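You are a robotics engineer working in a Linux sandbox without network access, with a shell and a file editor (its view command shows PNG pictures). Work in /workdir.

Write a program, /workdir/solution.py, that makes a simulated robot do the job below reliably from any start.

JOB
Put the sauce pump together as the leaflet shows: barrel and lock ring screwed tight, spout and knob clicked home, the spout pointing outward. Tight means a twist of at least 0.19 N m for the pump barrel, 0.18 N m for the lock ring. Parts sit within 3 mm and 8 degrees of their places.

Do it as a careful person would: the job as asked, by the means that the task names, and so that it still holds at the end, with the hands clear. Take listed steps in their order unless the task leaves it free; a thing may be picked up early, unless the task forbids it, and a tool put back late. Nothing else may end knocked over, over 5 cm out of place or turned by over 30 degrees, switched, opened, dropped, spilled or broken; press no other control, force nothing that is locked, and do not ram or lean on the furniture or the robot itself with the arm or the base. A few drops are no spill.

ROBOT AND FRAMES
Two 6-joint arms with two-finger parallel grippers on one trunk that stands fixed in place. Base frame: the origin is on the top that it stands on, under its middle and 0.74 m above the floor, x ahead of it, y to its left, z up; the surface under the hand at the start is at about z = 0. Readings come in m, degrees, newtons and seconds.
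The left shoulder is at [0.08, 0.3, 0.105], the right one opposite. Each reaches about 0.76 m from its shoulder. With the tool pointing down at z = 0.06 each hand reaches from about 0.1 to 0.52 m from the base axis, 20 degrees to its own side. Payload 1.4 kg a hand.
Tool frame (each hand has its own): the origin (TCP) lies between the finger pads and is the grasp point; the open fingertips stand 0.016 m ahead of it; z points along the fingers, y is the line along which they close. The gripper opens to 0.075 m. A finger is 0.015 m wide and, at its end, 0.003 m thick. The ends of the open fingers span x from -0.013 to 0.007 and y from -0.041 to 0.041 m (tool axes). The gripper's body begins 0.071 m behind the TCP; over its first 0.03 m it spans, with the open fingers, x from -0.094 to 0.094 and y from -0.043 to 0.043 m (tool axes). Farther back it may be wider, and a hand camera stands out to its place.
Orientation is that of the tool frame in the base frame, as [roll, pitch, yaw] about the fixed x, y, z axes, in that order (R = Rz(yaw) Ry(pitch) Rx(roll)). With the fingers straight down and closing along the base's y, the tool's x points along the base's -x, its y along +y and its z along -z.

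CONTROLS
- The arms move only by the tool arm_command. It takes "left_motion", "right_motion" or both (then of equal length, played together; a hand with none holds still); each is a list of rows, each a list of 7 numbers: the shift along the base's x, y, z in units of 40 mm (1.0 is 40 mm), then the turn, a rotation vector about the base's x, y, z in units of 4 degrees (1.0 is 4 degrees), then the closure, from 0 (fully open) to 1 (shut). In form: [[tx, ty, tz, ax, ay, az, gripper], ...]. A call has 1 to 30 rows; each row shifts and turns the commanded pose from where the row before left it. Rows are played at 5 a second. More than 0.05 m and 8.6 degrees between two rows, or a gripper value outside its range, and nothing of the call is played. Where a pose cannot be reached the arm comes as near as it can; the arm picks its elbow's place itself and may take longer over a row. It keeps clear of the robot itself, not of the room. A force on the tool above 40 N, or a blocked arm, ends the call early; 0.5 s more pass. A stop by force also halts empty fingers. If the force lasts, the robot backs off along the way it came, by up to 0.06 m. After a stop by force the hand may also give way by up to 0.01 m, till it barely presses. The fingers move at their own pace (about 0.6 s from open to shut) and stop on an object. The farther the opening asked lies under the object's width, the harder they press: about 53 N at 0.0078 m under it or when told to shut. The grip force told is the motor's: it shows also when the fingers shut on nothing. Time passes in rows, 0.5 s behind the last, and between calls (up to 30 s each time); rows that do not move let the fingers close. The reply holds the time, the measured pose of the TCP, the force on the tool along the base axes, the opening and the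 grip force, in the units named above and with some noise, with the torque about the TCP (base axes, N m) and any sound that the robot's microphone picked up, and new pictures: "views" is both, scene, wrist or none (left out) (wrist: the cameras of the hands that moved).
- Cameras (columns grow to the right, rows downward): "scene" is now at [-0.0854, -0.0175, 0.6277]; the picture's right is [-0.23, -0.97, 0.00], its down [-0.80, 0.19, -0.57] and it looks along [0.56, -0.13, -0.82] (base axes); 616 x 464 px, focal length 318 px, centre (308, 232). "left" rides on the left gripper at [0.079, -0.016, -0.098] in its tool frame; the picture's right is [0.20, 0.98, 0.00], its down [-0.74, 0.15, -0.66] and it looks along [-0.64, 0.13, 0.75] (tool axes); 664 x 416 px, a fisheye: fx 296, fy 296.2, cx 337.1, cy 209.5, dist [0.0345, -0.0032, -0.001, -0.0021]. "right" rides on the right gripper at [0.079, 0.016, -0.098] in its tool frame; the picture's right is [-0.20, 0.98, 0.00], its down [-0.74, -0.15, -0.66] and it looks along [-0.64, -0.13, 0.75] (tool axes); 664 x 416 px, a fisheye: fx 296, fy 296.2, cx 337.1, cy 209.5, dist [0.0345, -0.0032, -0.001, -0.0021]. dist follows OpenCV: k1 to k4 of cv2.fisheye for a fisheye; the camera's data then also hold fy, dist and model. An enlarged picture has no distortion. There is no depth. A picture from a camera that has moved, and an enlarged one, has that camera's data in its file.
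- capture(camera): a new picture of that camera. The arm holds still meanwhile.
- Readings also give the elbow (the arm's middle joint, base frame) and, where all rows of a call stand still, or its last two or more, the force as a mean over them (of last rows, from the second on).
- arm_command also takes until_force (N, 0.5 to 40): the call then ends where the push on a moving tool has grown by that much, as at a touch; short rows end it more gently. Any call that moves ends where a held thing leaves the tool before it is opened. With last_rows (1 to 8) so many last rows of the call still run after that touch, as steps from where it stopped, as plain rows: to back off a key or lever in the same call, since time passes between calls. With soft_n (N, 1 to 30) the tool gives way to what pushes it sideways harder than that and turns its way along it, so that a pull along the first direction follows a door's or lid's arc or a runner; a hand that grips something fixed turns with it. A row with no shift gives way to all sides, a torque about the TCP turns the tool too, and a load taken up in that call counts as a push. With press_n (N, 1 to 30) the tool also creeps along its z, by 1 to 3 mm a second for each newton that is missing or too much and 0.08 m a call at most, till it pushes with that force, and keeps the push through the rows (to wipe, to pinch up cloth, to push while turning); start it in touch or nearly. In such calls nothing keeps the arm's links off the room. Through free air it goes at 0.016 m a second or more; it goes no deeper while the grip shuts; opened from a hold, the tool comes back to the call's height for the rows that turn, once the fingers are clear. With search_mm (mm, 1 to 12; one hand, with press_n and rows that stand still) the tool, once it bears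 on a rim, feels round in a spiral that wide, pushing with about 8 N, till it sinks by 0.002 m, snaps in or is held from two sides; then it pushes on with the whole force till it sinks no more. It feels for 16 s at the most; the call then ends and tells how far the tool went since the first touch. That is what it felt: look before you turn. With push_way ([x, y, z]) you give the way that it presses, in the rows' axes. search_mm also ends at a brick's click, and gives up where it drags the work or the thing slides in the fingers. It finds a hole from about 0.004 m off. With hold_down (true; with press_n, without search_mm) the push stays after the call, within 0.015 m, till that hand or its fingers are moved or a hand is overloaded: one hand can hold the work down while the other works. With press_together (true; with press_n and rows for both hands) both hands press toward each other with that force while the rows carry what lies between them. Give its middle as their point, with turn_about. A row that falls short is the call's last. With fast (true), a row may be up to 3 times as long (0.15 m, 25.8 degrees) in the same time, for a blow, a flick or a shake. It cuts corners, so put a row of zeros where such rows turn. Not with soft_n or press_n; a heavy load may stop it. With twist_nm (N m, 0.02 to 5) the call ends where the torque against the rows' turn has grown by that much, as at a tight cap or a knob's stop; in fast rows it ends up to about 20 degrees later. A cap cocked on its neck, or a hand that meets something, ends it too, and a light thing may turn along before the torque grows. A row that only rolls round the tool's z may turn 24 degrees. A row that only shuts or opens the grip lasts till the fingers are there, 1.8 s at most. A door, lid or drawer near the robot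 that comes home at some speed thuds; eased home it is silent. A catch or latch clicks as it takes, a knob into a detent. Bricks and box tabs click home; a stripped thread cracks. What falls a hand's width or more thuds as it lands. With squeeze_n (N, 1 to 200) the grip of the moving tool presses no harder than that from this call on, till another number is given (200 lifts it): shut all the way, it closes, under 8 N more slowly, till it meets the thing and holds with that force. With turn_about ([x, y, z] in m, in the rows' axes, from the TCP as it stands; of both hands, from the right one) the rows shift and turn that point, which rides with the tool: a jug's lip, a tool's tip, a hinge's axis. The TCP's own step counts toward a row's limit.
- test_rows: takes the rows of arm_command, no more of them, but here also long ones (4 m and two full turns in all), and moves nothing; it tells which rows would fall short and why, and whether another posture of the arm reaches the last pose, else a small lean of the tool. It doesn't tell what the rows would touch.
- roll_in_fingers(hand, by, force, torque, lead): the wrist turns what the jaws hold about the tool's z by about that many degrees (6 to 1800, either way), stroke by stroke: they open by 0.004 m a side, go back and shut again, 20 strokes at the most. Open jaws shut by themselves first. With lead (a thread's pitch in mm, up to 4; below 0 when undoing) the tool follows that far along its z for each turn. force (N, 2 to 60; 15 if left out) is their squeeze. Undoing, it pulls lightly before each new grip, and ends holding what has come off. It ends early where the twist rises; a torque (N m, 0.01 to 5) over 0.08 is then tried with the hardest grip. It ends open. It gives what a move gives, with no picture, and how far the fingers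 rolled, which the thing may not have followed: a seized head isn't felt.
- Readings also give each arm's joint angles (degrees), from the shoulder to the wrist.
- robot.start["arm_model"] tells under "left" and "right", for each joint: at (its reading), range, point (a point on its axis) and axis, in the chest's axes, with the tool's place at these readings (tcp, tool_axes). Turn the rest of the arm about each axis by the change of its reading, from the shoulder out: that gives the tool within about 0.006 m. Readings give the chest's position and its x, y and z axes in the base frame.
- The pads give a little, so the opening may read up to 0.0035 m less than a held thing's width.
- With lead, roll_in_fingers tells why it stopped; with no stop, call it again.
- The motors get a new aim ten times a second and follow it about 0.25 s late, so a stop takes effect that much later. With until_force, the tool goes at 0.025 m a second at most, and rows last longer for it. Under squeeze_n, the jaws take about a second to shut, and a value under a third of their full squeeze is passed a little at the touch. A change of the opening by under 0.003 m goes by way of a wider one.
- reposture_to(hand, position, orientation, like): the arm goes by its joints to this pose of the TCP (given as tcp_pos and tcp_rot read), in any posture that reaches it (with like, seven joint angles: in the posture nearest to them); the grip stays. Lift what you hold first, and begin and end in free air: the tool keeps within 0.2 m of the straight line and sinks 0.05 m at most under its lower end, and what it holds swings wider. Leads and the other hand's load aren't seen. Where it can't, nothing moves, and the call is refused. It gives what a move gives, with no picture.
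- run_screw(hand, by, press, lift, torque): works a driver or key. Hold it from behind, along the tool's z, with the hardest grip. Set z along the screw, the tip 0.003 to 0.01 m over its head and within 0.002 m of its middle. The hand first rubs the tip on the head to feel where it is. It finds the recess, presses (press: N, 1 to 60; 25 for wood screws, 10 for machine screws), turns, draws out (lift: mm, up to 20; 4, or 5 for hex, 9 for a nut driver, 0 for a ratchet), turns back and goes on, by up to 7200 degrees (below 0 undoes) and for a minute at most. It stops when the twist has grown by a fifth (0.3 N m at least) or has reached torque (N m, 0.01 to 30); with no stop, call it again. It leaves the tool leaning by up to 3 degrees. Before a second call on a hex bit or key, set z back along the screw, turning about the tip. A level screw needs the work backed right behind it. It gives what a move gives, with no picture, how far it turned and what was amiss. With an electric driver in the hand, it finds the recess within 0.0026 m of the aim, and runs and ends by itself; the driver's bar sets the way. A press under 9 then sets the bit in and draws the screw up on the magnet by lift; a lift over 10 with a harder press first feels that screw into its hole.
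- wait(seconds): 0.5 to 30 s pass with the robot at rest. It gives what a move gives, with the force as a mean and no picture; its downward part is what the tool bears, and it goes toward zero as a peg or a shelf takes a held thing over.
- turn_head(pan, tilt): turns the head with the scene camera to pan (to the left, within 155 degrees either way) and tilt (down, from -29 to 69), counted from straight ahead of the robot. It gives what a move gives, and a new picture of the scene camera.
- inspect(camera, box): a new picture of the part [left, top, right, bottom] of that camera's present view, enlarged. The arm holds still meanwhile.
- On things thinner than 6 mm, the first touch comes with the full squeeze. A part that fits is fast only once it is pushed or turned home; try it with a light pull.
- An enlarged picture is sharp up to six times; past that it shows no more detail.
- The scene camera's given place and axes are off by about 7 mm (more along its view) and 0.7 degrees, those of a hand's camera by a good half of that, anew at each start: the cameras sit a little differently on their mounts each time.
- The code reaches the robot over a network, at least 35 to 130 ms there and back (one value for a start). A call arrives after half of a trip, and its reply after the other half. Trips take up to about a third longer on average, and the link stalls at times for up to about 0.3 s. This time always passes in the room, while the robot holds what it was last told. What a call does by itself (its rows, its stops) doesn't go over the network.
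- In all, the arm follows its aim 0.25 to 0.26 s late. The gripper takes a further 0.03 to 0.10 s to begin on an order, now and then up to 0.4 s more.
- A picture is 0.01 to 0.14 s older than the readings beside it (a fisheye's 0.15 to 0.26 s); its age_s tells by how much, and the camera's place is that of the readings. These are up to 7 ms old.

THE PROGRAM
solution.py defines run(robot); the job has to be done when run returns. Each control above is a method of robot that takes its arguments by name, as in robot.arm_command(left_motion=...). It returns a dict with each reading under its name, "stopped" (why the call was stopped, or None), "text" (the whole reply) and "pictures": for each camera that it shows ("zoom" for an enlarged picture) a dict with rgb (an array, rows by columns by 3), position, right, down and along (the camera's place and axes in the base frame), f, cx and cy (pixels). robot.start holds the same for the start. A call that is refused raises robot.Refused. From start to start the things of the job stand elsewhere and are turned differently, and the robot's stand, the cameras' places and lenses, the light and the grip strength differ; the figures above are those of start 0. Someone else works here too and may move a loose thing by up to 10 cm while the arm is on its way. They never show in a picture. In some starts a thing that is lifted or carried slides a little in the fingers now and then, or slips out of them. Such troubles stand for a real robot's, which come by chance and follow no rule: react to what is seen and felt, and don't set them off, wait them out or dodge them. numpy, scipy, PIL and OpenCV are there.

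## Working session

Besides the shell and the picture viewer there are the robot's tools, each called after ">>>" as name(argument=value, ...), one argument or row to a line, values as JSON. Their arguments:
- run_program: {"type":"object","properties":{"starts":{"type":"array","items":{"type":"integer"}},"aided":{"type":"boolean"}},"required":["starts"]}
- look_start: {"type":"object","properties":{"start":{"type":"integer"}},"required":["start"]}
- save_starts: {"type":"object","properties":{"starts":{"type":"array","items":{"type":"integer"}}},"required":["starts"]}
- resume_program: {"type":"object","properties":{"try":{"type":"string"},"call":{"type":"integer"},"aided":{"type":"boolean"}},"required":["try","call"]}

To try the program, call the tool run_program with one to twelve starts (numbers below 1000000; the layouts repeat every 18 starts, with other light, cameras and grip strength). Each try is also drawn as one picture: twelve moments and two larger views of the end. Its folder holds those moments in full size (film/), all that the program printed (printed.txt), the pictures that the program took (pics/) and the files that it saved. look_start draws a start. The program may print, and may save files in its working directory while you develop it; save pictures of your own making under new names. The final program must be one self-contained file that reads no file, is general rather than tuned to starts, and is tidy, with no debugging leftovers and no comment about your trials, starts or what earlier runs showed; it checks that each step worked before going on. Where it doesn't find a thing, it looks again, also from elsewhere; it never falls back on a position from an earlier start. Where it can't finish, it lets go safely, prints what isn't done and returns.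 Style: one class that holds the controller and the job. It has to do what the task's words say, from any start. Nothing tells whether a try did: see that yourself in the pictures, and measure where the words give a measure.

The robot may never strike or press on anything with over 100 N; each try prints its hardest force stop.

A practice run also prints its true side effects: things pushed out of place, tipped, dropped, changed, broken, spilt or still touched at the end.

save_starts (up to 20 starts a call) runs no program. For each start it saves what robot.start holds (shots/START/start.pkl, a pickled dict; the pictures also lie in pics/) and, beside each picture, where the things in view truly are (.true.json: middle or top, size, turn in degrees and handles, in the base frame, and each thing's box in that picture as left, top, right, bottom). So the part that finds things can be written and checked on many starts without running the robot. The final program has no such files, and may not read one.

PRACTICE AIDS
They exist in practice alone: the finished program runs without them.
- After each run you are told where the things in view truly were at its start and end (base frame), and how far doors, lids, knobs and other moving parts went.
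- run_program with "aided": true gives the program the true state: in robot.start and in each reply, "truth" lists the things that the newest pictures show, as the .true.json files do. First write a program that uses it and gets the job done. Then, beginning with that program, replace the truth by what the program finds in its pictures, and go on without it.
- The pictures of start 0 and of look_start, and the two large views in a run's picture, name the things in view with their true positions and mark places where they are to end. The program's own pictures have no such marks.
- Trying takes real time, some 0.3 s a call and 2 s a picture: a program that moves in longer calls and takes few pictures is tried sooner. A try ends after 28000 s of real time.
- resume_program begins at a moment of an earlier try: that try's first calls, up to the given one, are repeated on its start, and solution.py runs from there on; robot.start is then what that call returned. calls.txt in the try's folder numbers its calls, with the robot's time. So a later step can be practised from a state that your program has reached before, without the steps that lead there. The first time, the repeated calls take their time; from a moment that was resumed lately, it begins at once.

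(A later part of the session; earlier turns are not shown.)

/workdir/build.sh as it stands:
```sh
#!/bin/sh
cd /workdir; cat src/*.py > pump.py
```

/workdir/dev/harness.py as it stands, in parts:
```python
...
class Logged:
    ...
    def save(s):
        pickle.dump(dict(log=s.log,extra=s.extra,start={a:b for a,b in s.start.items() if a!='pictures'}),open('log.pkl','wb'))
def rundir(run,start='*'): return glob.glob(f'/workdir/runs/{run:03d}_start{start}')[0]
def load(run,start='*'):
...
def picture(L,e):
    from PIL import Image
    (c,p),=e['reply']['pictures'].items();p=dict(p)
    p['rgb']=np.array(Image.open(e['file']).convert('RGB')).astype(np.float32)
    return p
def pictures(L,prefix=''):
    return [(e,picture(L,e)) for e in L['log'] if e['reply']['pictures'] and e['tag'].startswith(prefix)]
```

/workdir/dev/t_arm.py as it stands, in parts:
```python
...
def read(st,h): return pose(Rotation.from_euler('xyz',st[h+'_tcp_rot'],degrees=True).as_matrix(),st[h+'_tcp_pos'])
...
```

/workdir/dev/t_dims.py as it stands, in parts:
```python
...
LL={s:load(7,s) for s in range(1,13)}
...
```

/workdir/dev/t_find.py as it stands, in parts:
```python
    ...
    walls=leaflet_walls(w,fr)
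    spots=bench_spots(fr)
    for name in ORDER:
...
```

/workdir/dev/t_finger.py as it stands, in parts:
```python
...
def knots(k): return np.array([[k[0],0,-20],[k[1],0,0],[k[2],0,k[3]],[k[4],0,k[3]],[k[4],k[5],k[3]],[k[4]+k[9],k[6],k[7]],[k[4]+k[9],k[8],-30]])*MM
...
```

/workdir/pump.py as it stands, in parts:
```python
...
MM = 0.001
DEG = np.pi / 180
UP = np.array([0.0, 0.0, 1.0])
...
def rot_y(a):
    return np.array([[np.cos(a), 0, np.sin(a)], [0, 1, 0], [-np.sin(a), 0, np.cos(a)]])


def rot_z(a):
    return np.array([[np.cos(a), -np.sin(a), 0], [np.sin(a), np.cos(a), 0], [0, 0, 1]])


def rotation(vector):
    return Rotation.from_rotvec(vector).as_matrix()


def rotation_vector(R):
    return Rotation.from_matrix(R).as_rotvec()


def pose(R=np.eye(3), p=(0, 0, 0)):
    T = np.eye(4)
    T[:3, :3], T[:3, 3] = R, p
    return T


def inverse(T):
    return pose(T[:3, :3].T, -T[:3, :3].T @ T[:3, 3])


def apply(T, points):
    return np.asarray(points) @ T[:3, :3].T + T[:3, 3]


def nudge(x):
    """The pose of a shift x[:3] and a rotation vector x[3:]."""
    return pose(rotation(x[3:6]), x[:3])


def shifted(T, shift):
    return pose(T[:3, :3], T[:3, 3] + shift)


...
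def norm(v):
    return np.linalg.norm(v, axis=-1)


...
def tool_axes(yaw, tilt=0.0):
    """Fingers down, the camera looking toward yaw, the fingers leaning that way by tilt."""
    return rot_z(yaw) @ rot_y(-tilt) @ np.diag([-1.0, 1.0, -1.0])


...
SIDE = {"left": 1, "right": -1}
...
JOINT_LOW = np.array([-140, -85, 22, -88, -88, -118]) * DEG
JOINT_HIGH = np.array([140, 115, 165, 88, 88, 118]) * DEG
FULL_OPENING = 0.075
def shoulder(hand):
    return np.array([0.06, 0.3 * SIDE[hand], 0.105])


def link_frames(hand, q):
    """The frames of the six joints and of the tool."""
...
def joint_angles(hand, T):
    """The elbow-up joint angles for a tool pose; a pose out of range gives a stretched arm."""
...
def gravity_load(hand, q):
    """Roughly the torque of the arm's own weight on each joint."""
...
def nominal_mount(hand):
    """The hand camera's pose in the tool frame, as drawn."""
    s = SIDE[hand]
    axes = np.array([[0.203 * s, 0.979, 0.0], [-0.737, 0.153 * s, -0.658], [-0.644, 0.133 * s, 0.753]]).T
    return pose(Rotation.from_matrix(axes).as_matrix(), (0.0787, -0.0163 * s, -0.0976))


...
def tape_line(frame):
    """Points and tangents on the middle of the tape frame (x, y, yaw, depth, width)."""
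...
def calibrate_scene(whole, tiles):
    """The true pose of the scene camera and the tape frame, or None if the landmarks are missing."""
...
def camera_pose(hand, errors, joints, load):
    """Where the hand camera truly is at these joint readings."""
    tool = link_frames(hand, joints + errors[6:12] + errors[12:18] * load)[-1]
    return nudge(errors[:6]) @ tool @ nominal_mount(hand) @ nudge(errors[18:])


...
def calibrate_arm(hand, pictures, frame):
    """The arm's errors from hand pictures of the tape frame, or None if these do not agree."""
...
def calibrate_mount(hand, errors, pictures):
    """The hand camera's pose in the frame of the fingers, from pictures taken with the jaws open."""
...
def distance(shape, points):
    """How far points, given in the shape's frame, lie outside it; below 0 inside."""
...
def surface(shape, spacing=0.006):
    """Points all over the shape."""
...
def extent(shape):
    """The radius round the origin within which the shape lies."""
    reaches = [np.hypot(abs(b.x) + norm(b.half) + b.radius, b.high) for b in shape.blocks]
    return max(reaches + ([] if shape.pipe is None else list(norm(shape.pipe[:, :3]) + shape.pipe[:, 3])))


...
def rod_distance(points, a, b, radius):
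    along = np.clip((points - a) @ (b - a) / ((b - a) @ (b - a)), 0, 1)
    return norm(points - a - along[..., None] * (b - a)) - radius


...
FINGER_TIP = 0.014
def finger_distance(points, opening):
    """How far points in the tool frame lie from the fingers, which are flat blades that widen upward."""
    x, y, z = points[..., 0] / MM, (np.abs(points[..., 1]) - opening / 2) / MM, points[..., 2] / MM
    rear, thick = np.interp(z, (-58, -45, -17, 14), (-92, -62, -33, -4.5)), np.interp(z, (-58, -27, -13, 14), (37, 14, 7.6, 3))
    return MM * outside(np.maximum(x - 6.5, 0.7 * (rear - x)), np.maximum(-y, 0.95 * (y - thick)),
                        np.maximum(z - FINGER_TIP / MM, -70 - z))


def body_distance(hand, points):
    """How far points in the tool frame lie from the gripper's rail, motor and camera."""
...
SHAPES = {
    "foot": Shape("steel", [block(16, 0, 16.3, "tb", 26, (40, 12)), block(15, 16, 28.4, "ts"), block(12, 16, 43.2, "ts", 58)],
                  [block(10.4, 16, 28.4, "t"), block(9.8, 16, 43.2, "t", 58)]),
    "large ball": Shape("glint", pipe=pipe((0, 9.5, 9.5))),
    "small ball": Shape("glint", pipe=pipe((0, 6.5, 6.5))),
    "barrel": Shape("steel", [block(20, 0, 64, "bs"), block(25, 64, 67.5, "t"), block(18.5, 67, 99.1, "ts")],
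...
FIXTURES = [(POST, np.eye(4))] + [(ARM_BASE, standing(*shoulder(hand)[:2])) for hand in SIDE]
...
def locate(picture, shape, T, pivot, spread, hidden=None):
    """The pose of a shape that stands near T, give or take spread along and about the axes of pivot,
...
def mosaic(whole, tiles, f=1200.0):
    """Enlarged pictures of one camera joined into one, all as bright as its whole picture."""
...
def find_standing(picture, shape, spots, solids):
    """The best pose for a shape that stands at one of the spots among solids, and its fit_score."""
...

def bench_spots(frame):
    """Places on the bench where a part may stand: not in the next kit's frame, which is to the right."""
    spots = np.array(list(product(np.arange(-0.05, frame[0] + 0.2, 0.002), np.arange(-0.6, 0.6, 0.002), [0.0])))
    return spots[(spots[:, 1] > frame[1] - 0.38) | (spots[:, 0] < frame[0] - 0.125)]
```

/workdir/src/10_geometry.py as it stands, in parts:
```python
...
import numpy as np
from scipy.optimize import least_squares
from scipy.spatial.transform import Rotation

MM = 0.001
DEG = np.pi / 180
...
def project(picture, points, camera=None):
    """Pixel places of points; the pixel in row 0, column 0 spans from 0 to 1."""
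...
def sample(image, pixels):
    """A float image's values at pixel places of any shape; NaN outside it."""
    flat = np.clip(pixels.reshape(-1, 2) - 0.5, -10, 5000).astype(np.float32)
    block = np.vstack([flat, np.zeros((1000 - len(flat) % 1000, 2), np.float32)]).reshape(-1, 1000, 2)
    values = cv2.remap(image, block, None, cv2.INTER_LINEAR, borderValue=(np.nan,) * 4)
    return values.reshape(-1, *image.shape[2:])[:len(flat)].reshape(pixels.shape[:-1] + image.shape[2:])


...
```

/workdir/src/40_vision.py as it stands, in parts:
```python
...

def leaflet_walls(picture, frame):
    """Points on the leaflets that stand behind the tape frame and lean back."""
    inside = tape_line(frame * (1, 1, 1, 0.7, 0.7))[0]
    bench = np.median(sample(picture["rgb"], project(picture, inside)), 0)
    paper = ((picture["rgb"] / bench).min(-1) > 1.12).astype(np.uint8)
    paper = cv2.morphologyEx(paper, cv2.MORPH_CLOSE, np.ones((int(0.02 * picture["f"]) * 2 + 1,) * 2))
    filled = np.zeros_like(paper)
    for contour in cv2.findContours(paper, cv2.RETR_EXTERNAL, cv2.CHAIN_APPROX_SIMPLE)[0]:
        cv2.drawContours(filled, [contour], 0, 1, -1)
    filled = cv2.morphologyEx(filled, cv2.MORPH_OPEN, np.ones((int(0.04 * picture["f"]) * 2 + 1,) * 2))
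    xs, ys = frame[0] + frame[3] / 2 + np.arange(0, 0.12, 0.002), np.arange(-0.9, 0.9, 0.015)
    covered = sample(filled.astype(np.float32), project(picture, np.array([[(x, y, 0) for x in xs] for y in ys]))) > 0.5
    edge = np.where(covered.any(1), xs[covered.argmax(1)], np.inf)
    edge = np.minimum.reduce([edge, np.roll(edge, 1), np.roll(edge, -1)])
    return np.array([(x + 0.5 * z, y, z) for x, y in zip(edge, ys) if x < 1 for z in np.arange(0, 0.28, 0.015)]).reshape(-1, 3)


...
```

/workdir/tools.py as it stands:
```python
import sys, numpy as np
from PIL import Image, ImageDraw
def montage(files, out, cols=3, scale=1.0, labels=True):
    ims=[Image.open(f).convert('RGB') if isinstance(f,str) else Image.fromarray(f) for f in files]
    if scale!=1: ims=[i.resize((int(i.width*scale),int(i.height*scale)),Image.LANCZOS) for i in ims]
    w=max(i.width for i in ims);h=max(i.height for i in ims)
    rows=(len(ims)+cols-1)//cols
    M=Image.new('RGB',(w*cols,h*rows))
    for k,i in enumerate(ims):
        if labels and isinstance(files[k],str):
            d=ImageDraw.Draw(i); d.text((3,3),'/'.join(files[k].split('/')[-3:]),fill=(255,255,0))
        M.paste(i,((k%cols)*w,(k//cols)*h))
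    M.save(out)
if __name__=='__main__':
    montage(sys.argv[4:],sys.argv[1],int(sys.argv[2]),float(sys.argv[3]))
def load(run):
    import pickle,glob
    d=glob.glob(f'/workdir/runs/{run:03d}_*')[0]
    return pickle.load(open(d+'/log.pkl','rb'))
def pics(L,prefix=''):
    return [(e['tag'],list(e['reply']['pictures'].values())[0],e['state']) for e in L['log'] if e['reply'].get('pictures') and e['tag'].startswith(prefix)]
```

View /workdir/tmp/a.png

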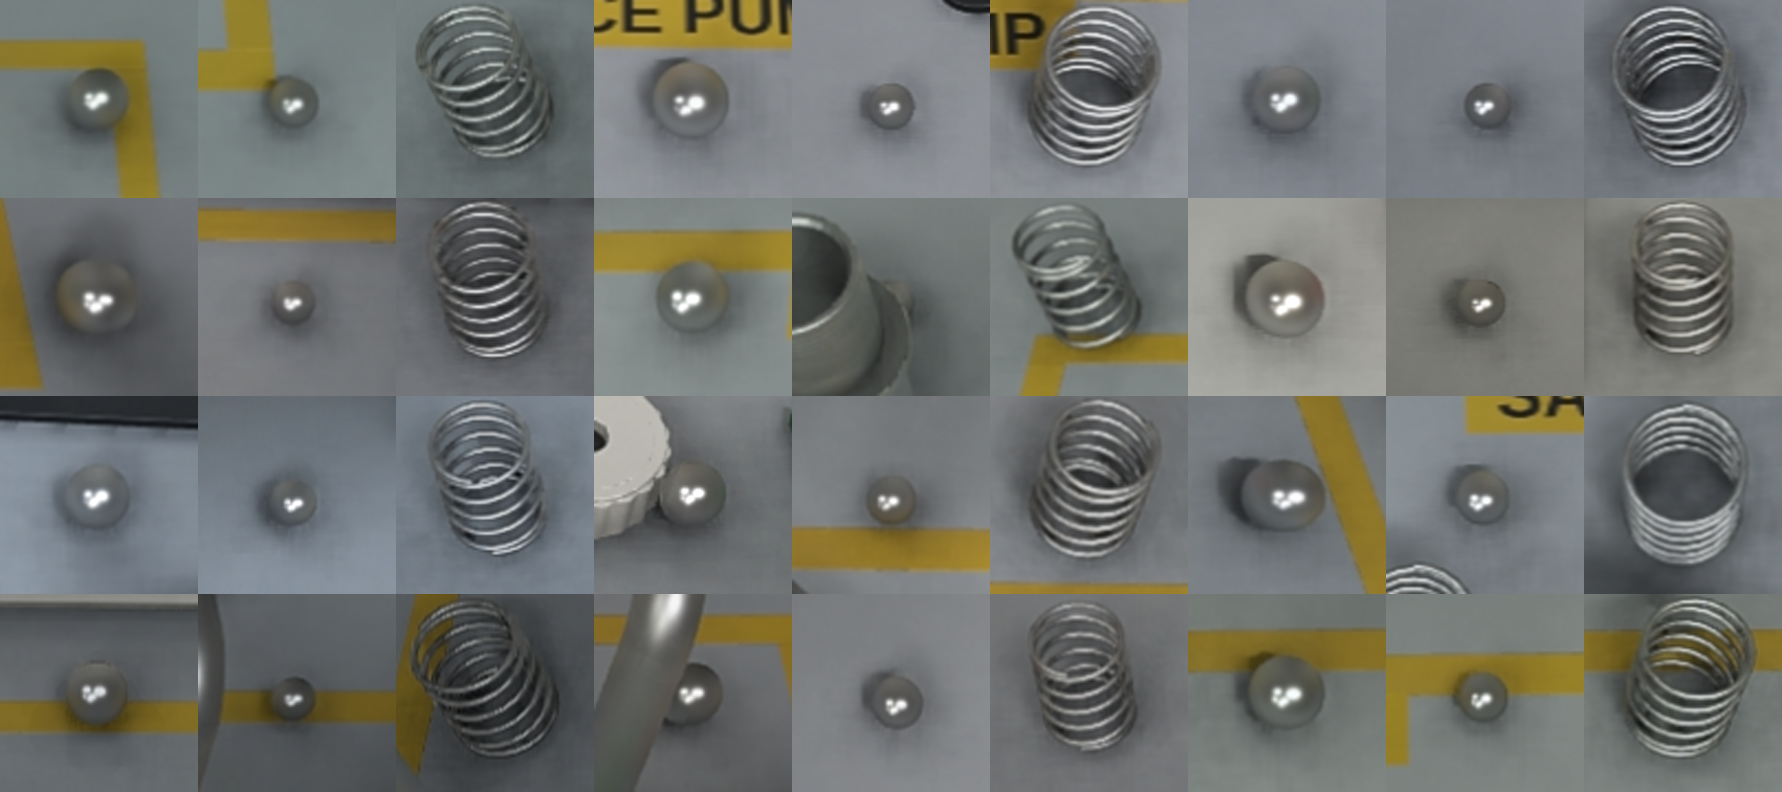

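```bash
cd /workdir && python3 - <<'EOF'
s=open('src/40_vision.py').read()
a=s.index('def bench_spots')
s=s[:a]+'''def bench_spots(frame, walls):
    """Places where a part may stand: before the leaflets, and not in the next kit's frame on the right."""
    xs, ys = np.arange(-0.05, frame[0] + 0.25, 0.002), np.arange(-0.6, 0.6, 0.002)
    feet = walls[walls[:, 2] == 0]
    ends = [feet[np.abs(feet[:, 1] - y) < 0.01, 0].min(initial=1.0) - 0.008 for y in ys]
    spots = np.array([(x, y, 0.0) for y, end in zip(ys, ends) for x in xs[xs < end]])
    return spots[(spots[:, 1] > frame[1] - 0.38) | (spots[:, 0] < frame[0] - 0.125)]


def next_kit(frame):
    """Points over the parts of the next kit, which are all low."""
    return np.array(list(product(frame[0] + np.arange(-0.13, 0.15, 0.02), frame[1] - np.arange(0.39, 0.8, 0.02), (0.02, 0.05))))
'''
open('src/40_vision.py','w').write(s)
s=open('dev/t_find.py').read()
s=s.replace("bench_spots(fr)","bench_spots(fr,walls)")
open('dev/t_find.py','w').write(s)
EOF
./build.sh; (python3 dev/t_find.py 3 5 > tmp/o1.txt 2>&1 &) ; python3 dev/t_find.py 10 11 > tmp/o2.txt 2>&1; sleep 3; cat tmp/o1.txt tmp/o2.txt | sed 's/lid:.*spring:/spring:/'; python3 - <<'EOF'
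import sys;sys.path[:0]=['/workdir','/workdir/dev']
from pump import *
np.set_printoptions(precision=3,suppress=True)
for q in ([85,-10,85,80,0,0],[110,10,65,80,0,0],[115,15,60,75,0,0]):
    F=link_frames('left',np.array(q)*DEG);print([f[:3,3] for f in F[2:]])
EOF
```

```text
3 spring:0.55 large b:0.52 small b:0.71 23
5 spring:0.39(3.0) large b:0.75 small b:0.35(5.6) 22
10 spring:0.46(1.3) large b:0.48 small b:0.67 23
11 spring:0.45(6.4) large b:0.80 small b:0.63 ??[ 0.131 -0.089] 23
[array([0.058, 0.274, 0.365]), array([0.077, 0.495, 0.486]), array([0.08 , 0.526, 0.419]), array([0.08 , 0.526, 0.419]), array([0.082, 0.556, 0.25 ])]
[array([0.037, 0.362, 0.365]), array([-0.038,  0.57 ,  0.486]), array([-0.049,  0.599,  0.419]), array([-0.049,  0.599,  0.419]), array([-0.059,  0.628,  0.25 ])]
[array([0.023, 0.38 , 0.36 ]), array([-0.071,  0.58 ,  0.481]), array([-0.086,  0.614,  0.417]), array([-0.086,  0.614,  0.417]), array([-0.105,  0.655,  0.251])]
```

```bash
cd /workdir && rm -f tmp/a.png && python3 tools.py tmp/a.png 2 0.38 tmp/m3.png tmp/m5.png tmp/m10.png tmp/m11.png
```

```text
(no output)
```

View /workdir/tmp/a.png

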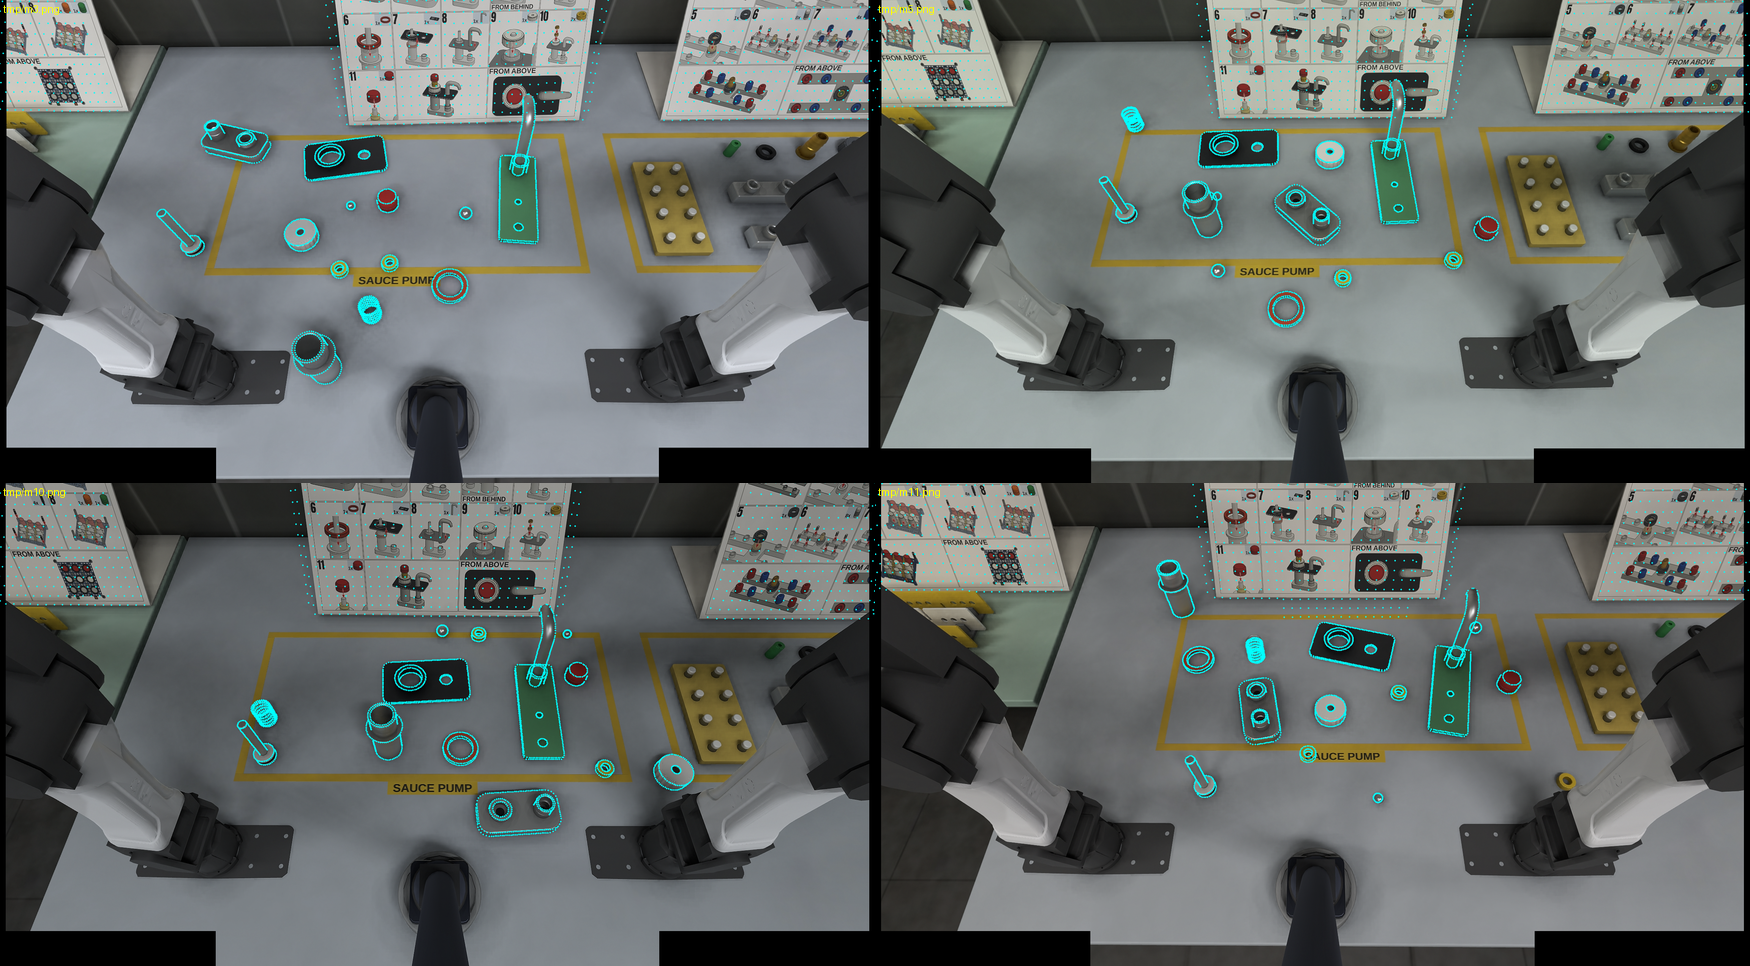

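```bash
cd /workdir && python3 - <<'EOF'
s=open('src/40_vision.py').read()
a=s.index('def leaflet_walls');b=s.index('def bench_spots')
s=s[:a]+'''def leaflet_walls(picture, frame):
    """Points on the leaflets, which stand behind the tape frame and lean back."""
    xs, ys = frame[0] + frame[3] / 2 + np.arange(0.008, 0.2, 0.002), np.arange(-0.9, 0.9, 0.015)
    bench = np.median(sample(picture["rgb"], project(picture, tape_line(frame * (1, 1, 1, 0.7, 0.7))[0])), 0)
    light = np.nan_to_num(sample(picture["rgb"], project(picture, np.array([[(x, y, 0) for x in xs] for y in ys]))) / bench).min(-1)
    rise = light[:, 6:50] - light[:, :44]
    paper = median_filter((rise.max(1) > 0.2) & (np.percentile(light[:, 50:], 70, axis=1) > 1.1), 7)
    edge = median_filter(np.where(paper, xs[3 + np.argmax(rise > 0.7 * rise.max(1, keepdims=True), 1)], np.inf), 9)
    edge = minimum_filter(edge, 3)
    return np.array([(x + 0.5 * z, y, z) for x, y in zip(edge, ys) if x < 1 for z in np.arange(0, 0.28, 0.015)]).reshape(-1, 3)


'''+s[b:]
open('src/40_vision.py','w').write(s)
s=open('src/10_geometry.py').read()
s=s.replace("from scipy.optimize","from scipy.ndimage import median_filter, minimum_filter\nfrom scipy.optimize")
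open('src/10_geometry.py','w').write(s)
EOF
./build.sh; cat > dev/t_wall.py <<'EOF'
import sys;sys.path[:0]=['/workdir','/workdir/dev']
from t_find import *
ims=[]
for s in range(1,13):
    L=LL[s];w=pictures(L,'scene')[0][1];w['pose']=S[s][0];walls=leaflet_walls(w,S[s][1])
    im=w['rgb'].astype(np.uint8).copy()
    for u in project(w,walls[(walls[:,2]==0)|(walls[:,2]>.265)]): cv2.circle(im,(int(u[0]),int(u[1])),1,(255,0,0),-1)
    ims.append(im[:230])
montage(ims,'/workdir/tmp/a.png',3,1)
EOF
rm -f tmp/a.png; python3 dev/t_wall.py
```

```text
(no output)
```

View /workdir/tmp/a.png

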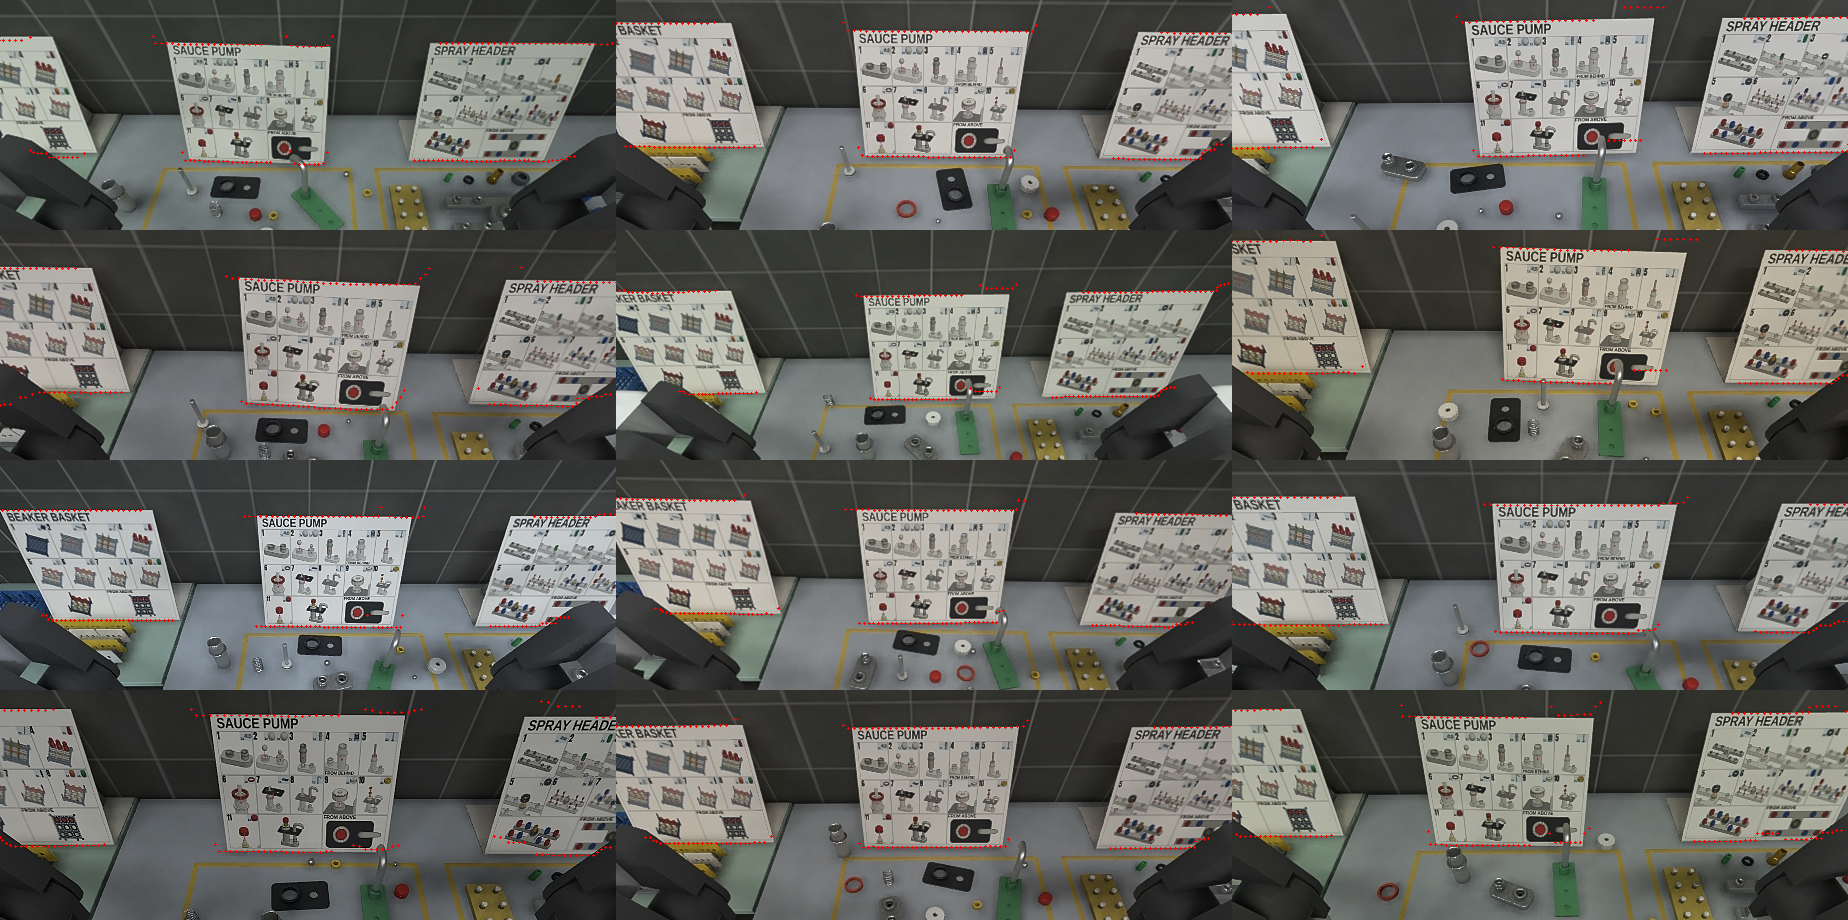

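```bash
cd /workdir && python3 - <<'EOF'
s=open('src/40_vision.py').read()
a=s.index('    edge = median_filter(np.where');b=s.index('def bench_spots')
s=s[:a]+'''    edge, (sheets, count), points = xs[3 + np.argmax(rise > 0.5 * rise.max(1, keepdims=True), 1)], label(paper), []
    for on in (sheets == k + 1 for k in range(count)):
        slope = np.clip(siegelslopes(edge[on], ys[on])[0], -0.06, 0.06) if on.sum() > 3 else 0.0
        front = np.percentile(edge[on] - slope * ys[on], 30)
        points += [(front + slope * y + 0.5 * z, y, z) for y in ys[on] for z in np.arange(0, 0.28, 0.015)]
    return np.reshape(points, (-1, 3))


'''+s[b:]
open('src/40_vision.py','w').write(s)
s=open('src/10_geometry.py').read()
s=s.replace("median_filter, minimum_filter","label, median_filter").replace("import Rotation\n","import Rotation\nfrom scipy.stats import siegelslopes\n")
open('src/10_geometry.py','w').write(s)
EOF
./build.sh; rm -f tmp/a.png; python3 dev/t_wall.py
```

```text
(no output)
```

View /workdir/tmp/a.png

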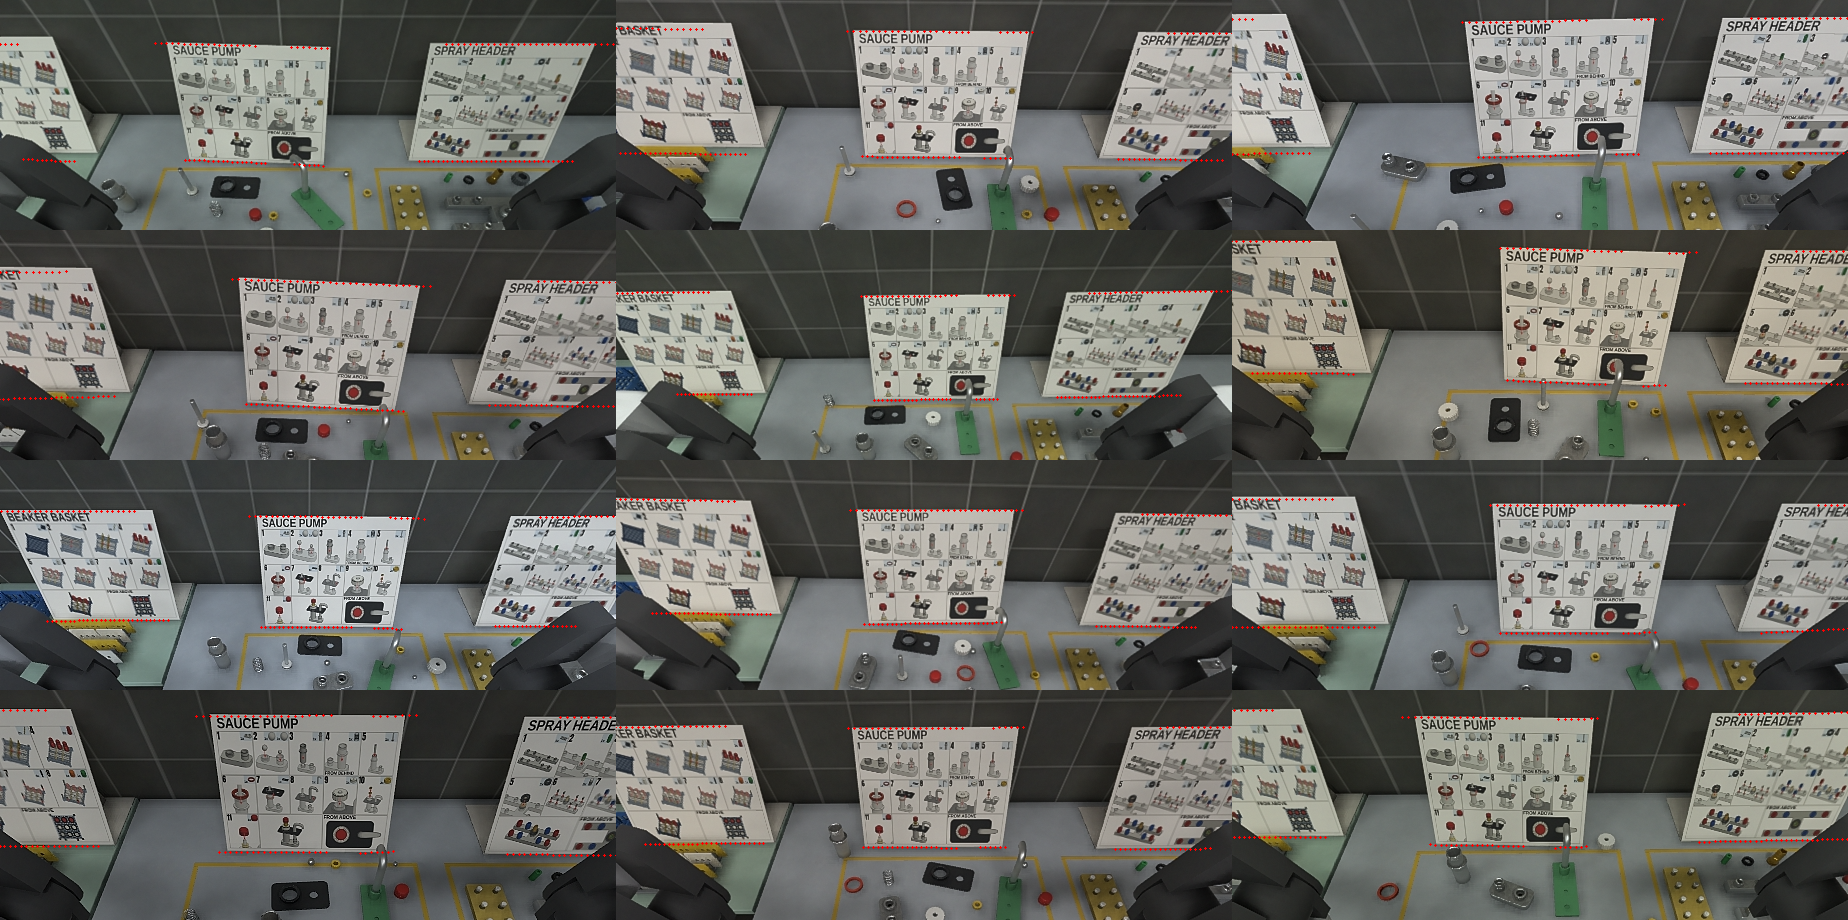

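```bash
cd /workdir && cat > src/50_planning.py <<'EOF'


# ---------------------------------------------------------------- planning

Arm = namedtuple("Arm", "hand errors mount")
Load = namedtuple("Load", "name place")      # a held part and its pose in the tool frame
SURFACES = {name: surface(shape) for name, shape in SHAPES.items()}
FIXTURE_POINTS = np.vstack([apply(T, surface(shape, 0.015)) for shape, T in FIXTURES])
HAND_CORNERS = MM * np.array([(x, y, z) for y in (-50, 50) for x, z in ((-94, -58), (8, -58))]
                             + [(x, 0, z) for x, z in ((84, -76), (104, -84), (112, -104), (-92, -58), (-33, -17))])


def tool_pose(arm, q):
    """Where the fingers truly are at these joint readings."""
    return camera_pose(arm.hand, arm.errors, q, gravity_load(arm.hand, q)) @ inverse(arm.mount)


def joints_for(arm, T):
    """The joint readings at which the fingers truly are at T."""
    drawn = inverse(nudge(arm.errors[:6])) @ T @ arm.mount @ inverse(nominal_mount(arm.hand) @ nudge(arm.errors[18:]))
    q = joint_angles(arm.hand, drawn) - arm.errors[6:12]
    return q - arm.errors[12:18] * gravity_load(arm.hand, q)


def joint_room(q):
    return np.minimum(q - JOINT_LOW, JOINT_HIGH - q).min()


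def between(A, B, share):
    """The pose at this share of the straight way from A to B."""
    turn = rotation(share * rotation_vector(B[:3, :3] @ A[:3, :3].T))
    return pose(turn @ A[:3, :3], A[:3, 3] + share * (B - A)[:3, 3])


def gap(A, B):
    """The distance and the angle between two poses."""
    return norm((B - A)[:3, 3]), norm(rotation_vector(B[:3, :3] @ A[:3, :3].T))


def hand_clearance(hand, T, opening, obstacles, load=None):
    """How far the fingers, the gripper's body and the load keep from obstacle points; 0.03 if farther."""
    local = apply(inverse(T), obstacles)
    near = local[(np.abs(local - (0.008, 0, -0.09)) < (0.135, 0.11, 0.135)).all(1)]
    gaps = [finger_distance(near, opening), body_distance(hand, near) - 3 * MM, apply(T, HAND_CORNERS)[:, 2] - 3 * MM]
    if load is not None:
        shape, local = SHAPES[load.name], apply(inverse(load.place), local)
        gaps.append(distance(shape._replace(bores=()), local[norm(local) < extent(shape) + 0.03]))
    return np.concatenate(gaps).min(initial=0.03)


def arm_clearance(hand, q, obstacles):
    """How far the forearm and the wrist keep from obstacle points, and the hand from the upper arm."""
    frames = link_frames(hand, q)
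    lift, elbow, pitch, wrist = (F[:3, 3] for F in frames[1:5])
    high = obstacles[obstacles[:, 2] > min(pitch[2], wrist[2]) - 0.13]
    rods = ((elbow, pitch, 0.04), (pitch, wrist, 0.036), (wrist, apply(frames[4], (-0.065, 0, 0)), 0.033))
    own = rod_distance(apply(frames[-1], HAND_CORNERS), lift, elbow, 0.045)
    return np.concatenate([rod_distance(high, *rod) for rod in rods] + [own]).min(initial=0.03)


def travel_clearance(arm, q, opening, obstacles, load):
    """The least gap at these joint readings, the bench included."""
    T = tool_pose(arm, q)
    lowest = apply(T, [(x, y * (opening / 2 + 0.003), FINGER_TIP) for x in (-0.007, 0.007) for y in (-1, 1)])[:, 2].min()
    if load is not None:
        lowest = min(lowest, apply(T @ load.place, SURFACES[load.name])[:, 2].min())
    return min(lowest, hand_clearance(arm.hand, T, opening, obstacles, load), arm_clearance(arm.hand, q, obstacles))


def joint_steps(hand, knots, step):
    """Joint angles along the knots, so close that no part of the hand goes much farther than step."""
    path = []
    for a, b in zip(knots, knots[1:]):
        shift, turn = gap(link_frames(hand, a)[-1], link_frames(hand, b)[-1])
        count = int(max(shift, 0.22 * turn, 0.2 * np.abs(b - a).max(), 0.35 * abs(b[0] - a[0])) / step) + 1
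        path += list(a + (b - a) * np.arange(1, count + 1)[:, None] / count)
    return path


def free_way(arm, start, goal, opening, obstacles, load):
    """Knots of a short way in joint space that keeps clear of the obstacles, or None."""
    def clearance(q):
        return travel_clearance(arm, q, opening, obstacles, load)

    def clear(a, b):
        steps = joint_steps(arm.hand, [a, b], 0.01)
        for q in steps[len(steps) // 2::4] + steps:
            places = link_frames(arm.hand, q)[-1][:3, 3]
            if clearance(q) < min([0.016] + [room - MM + 0.1 * norm(places - end) for end, room in ends]):
                return False
        return True

    def raised(q, height):
        return np.clip(joints_for(arm, shifted(tool_pose(arm, q), UP * height)), JOINT_LOW + DEG, JOINT_HIGH - DEG)

    ends = [(link_frames(arm.hand, q)[-1][:3, 3], clearance(q)) for q in (start, goal)]
    heights = [tool_pose(arm, q)[2, 3] for q in (start, goal)]
    ways = [[start, goal]]
    for level in np.arange(min(heights) + 0.02, 0.36, 0.025):
        ways.append([start] + [raised(q, level - z) for q, z in zip((start, goal), heights) if z < level] + [goal])
    chance = np.random.default_rng(0)
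    for _ in range(150):
        sway = chance.normal(size=6) * (20, 20, 12, 8, 5, 20) * DEG
        vias = [raised(q, chance.uniform(0, 0.15)) + sway * chance.uniform() for q in (start, goal)]
        ways.append([start, *np.clip(vias, JOINT_LOW + DEG, JOINT_HIGH - DEG), goal])
    return next((way for way in ways if all(clear(a, b) for a, b in zip(way, way[1:]))), None)
EOF
cat > src/60_controller.py <<'EOF'


# ---------------------------------------------------------------- the controller and the job

PARKED = {hand: np.array([105 * side, 8, 68, 80, 0, 0]) * DEG for hand, side in SIDE.items()}
SEARCH_ORDER = ("lid", "stand", "spout", "barrel", "foot", "plunger", "gasket", "knob", "ring", "collar", "second collar",
                "spring", "large ball", "small ball")
# Poses for calibrating a hand: reach, swing toward the middle, roll, tilt (degrees) and height.
CALIBRATION_POSES = ((0.2, 10, 0, 15, 0.17), (0.2, 25, 60, 0, 0.165), (0.3, 25, 70, 15, 0.18), (0.33, 20, 100, 25, 0.22),
                     (0.2, 50, -50, 5, 0.17), (0.32, 50, 0, 15, 0.18), (0.4, 45, 60, 25, 0.19), (0.33, 70, -60, 10, 0.17),
                     (0.36, 65, -95, 25, 0.2), (0.27, 65, 0, 30, 0.24), (0.13, 45, -20, 10, 0.165), (0.17, 0, 35, 25, 0.2))


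class Trouble(Exception):
    """A step did not go as planned."""


class PumpAssembler:
    def __init__(self, robot):
        self.robot, self.state = robot, robot.start
        self.arms = {hand: Arm(hand, np.zeros(24), nominal_mount(hand)) for hand in SIDE}
        self.opening = {hand: FULL_OPENING for hand in SIDE}
        self.load = {hand: None for hand in SIDE}
        self.parts = {}
        self.scene_camera = self.frame = self.whole = self.spots = None
        self.surroundings = FIXTURE_POINTS

    # ------------------------------------------------------------ readings and motion

    def call(self, name, **arguments):
        reply = getattr(self.robot, name)(**arguments)
        if "clock" in reply:
            self.state = reply
        return reply

    def reading(self, hand):
        return pose(Rotation.from_euler("xyz", self.state[hand + "_tcp_rot"], degrees=True).as_matrix(), self.state[hand + "_tcp_pos"])

    def joints(self, hand):
        return joint_angles(hand, self.reading(hand))

    def tool(self, hand):
        return tool_pose(self.arms[hand], self.joints(hand))

    def width(self, hand):
        return self.state[hand + "_width"]

    def play(self, hand, path, rest=0, **options):
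        """Takes the arm through a list of joint angles, one to a row, and holds it for rest rows."""
        poses = [self.reading(hand)] + [link_frames(hand, q)[-1] for q in path]
        closure = float(np.clip(1 - self.opening[hand] / FULL_OPENING, 0, 1))
        rows = [[*(B - A)[:3, 3] / 0.04, *rotation_vector(B[:3, :3] @ A[:3, :3].T) / (4 * DEG), closure]
                for A, B in zip(poses, poses[1:] + poses[-1:] * 0)] + [[0.0] * 6 + [closure]] * rest
        for first in range(0, len(rows), 30):
            reply = self.call("arm_command", **{hand + "_motion": np.array(rows[first:first + 30]).tolist()}, **options)
            if reply["stopped"]:
                break
        return reply

    def move(self, hand, T, step=0.008, **options):
        """Moves the fingers straight to T, by about step in a row."""
        start = self.tool(hand)
        shift, turn = gap(start, T)
        count = int(max(shift / step, turn / (4 * DEG))) + 1
        path = [joints_for(self.arms[hand], between(start, T, (k + 1) / count)) for k in range(count)]
        return self.play(hand, path, **options)

    def obstacles(self, without=()):
        return np.vstack([self.surroundings] + [apply(T, SURFACES[name]) for name, T in self.parts.items() if name not in without])

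    def travel(self, hand, goal):
        """Takes the arm through free air to the goal's joint angles."""
        way = free_way(self.arms[hand], self.joints(hand), goal, self.opening[hand], self.obstacles(), self.load[hand])
        if way is None:
            raise Trouble(f"the {hand} arm finds no free way")
        stopped = self.play(hand, joint_steps(hand, way, 0.025), rest=1)["stopped"]
        if stopped:
            raise Trouble(f"the {hand} arm was stopped on its way: {stopped}")

    def park(self, hand):
        if np.abs(self.joints(hand) - PARKED[hand]).max() > 3 * DEG:
            self.travel(hand, PARKED[hand])

    def set_opening(self, hand, opening, **options):
        self.opening[hand] = min(opening, FULL_OPENING)
        return self.play(hand, [], rest=1, **options)

    # ------------------------------------------------------------ seeing

    def camera(self, name):
        return self.scene_camera if name == "scene" else self.tool(name) @ self.arms[name].mount

    def picture(self, camera, box=None):
        """A whole or an enlarged picture, with the camera's true pose."""
        if box is None:
            picture = self.call("capture", camera=camera)["pictures"][camera]
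        else:
            picture = self.call("inspect", camera=camera, box=[int(round(side)) for side in box])["pictures"]["zoom"]
        picture = dict(picture, rgb=np.asarray(picture["rgb"], np.float32), pose=self.camera(camera))
        if camera != "scene":
            picture["joints"] = self.joints(camera)
        return picture

    def close_up(self, camera, points):
        """An enlarged picture of the place of these points."""
        lens = self.robot.start["pictures"][camera]
        size = np.array(np.shape(lens["rgb"])[1::-1])
        pixels = project(lens, points, self.camera(camera))
        half = np.clip(0.55 * np.ptp(pixels, axis=0) + 8, size / 12, size / 2)
        middle = np.clip((pixels.max(0) + pixels.min(0)) / 2, half, size - half)
        return self.picture(camera, (*(middle - half), *(middle + half)))

    def tiles(self):
        """A whole scene picture, and enlarged ones that cover the bench."""
        whole = self.picture("scene")
        centre, size = np.array([whole["cx"], whole["cy"]]), np.array(whole["rgb"].shape[1::-1])
        half = size * whole["f"] / 2400
        middles = [np.clip(centre + whole["f"] * np.array([u, v]), half, size - half)
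                   for v in (-0.31, 0.03, 0.37) for u in (-0.69, -0.23, 0.23, 0.69)]
        return whole, [self.picture("scene", (*(middle - half), *(middle + half))) for middle in middles]

    def solids(self, without=()):
        return FIXTURES + [(SHAPES[name], T) for name, T in self.parts.items() if name not in without]

    def survey(self):
        """Swings the arms aside, calibrates the scene camera and finds the parts."""
        for hand in SIDE:
            self.move(hand, pose(tool_axes(0, 20 * DEG), self.tool(hand)[:3, 3] + (-0.03, 0, 0.09)), 0.025)
            self.park(hand)
        view = self.call("turn_head", pan=0, tilt=60)["pictures"]["scene"]
        self.scene_camera = pose(Rotation.from_matrix(np.array([view["right"], view["down"], view["along"]]).T).as_matrix(), view["position"])
        whole, tiles = self.tiles()
        self.scene_camera, self.frame = calibrate_scene(whole, tiles)
        whole["pose"] = self.scene_camera
        walls = leaflet_walls(whole, self.frame)
        self.spots = bench_spots(self.frame, walls)
        self.surroundings = np.vstack([FIXTURE_POINTS, walls, next_kit(self.frame)])
        picture = mosaic(whole, tiles)
        for name in SEARCH_ORDER:
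            if name == "spout":
                T = self.parts["stand"] @ pose(rot_y(2 * DEG), (-MM, 0, 4 * MM))
                T, score = locate(picture, SHAPES[name], T, T, np.array([0.7 * MM, 0.7 * MM, 0.3 * MM, 0.01, 0.01, 0.1]))
            else:
                T, score = find_standing(picture, SHAPES[name], self.spots, self.solids())
            print(name, score, None if T is None else T[:2, 3])
            if T is not None:
                self.parts[name] = T

    def calibrate(self, hand):
        """Finds the arm's errors and its camera's mount from pictures of the tape frame."""
        pictures, side = [], SIDE[hand]
        for reach, swing, roll, tilt, height in CALIBRATION_POSES:
            R = tool_axes(-side * swing * DEG, tilt * DEG) @ rot_z(side * roll * DEG)
            T = pose(R, shoulder(hand) * (1, 1, 0) + rot_z(-side * swing * DEG) @ (reach, 0, height))
            q = joint_angles(hand, T)
            if joint_room(q) > 0 and travel_clearance(self.arms[hand], q, FULL_OPENING, self.obstacles(), None) > 0.025:
                self.travel(hand, q)
                pictures.append(self.picture(hand))
        errors = calibrate_arm(hand, pictures, self.frame)
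        print(hand, len(pictures), errors)
        self.arms[hand] = Arm(hand, errors, calibrate_mount(hand, errors, pictures))
        self.park(hand)
EOF
sed -i 's/zip(poses, poses\[1:\] + poses\[-1:\] \* 0)/zip(poses, poses[1:])/' src/60_controller.py
./build.sh
cat > dev/rig.py <<'EOF'
"""dev only: logging, checkpoints and resuming"""
import sys,os,time,glob,pickle,traceback
sys.path[:0]=['/workdir','/workdir/dev']
from pump import *
from harness import Logged,rundir
np.set_printoptions(precision=2,suppress=True,linewidth=220)
class Rig(PumpAssembler):
    def __init__(s,robot,resume=None):
        s.robot=Logged(robot);PumpAssembler.__init__(s,s.robot)
        if resume:
            d=rundir(resume[0],resume[2] if len(resume)>2 else '*')
            n,state,lens=pickle.load(open(f'{d}/cp_{resume[1]}.pkl','rb'))
            s.__dict__.update(state);s.robot.n=n
            drift=max(norm(np.array(robot.start[h+'_tcp_pos'])-s.state[h+'_tcp_pos']) for h in SIDE) if 'clock' in robot.start else -1
            if 'clock' in robot.start: s.state=robot.start
            s.robot.start=dict(robot.start,pictures=lens);print('resumed at',n,'drift',drift)
    def checkpoint(s,name):
        st={k:v for k,v in s.__dict__.items() if k!='robot'};st['state']={k:v for k,v in s.state.items() if k!='pictures'}
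        lens={c:dict(p,rgb=np.zeros(np.shape(p['rgb'])[:2],bool)) for c,p in s.robot.start['pictures'].items()}
        pickle.dump((s.robot.n,st,lens),open(f'cp_{name}.pkl','wb'));print(f'## checkpoint {name} call {s.robot.n} clock {s.state["clock"]} cpu {time.process_time():.0f}')
    def show(s,h,label='',T=None):
        U=s.tool(h);st=s.state
        e='' if T is None else f' err {(U-T)[:3,3]*1e3} {rotation_vector(U[:3,:3]@T[:3,:3].T)/DEG}'
        print(label,f'p {U[:3,3]*1e3}{e} F {st.get(h+"_mean force",st[h+"_force"])} M {st[h+"_moment"]} w {st[h+"_width"]*1e3:.1f} g {st[h+"_grasp_force"]}',st['stopped'] or '')
def guarded(job,f):
    try: f(job)
    except Exception: traceback.print_exc(file=sys.stdout)
    job.robot.save()
EOF
cat > solution.py <<'EOF'
import sys; sys.path.insert(0,'/workdir/dev')
from rig import *
def go(j):
    j.survey()
    for h in ('right','left'): j.calibrate(h)
    j.play('left',[],rest=1)
    j.checkpoint('cal')
def run(robot): guarded(Rig(robot),go)
EOF
python3 -c "import solution"
```

```text
(no output)
```

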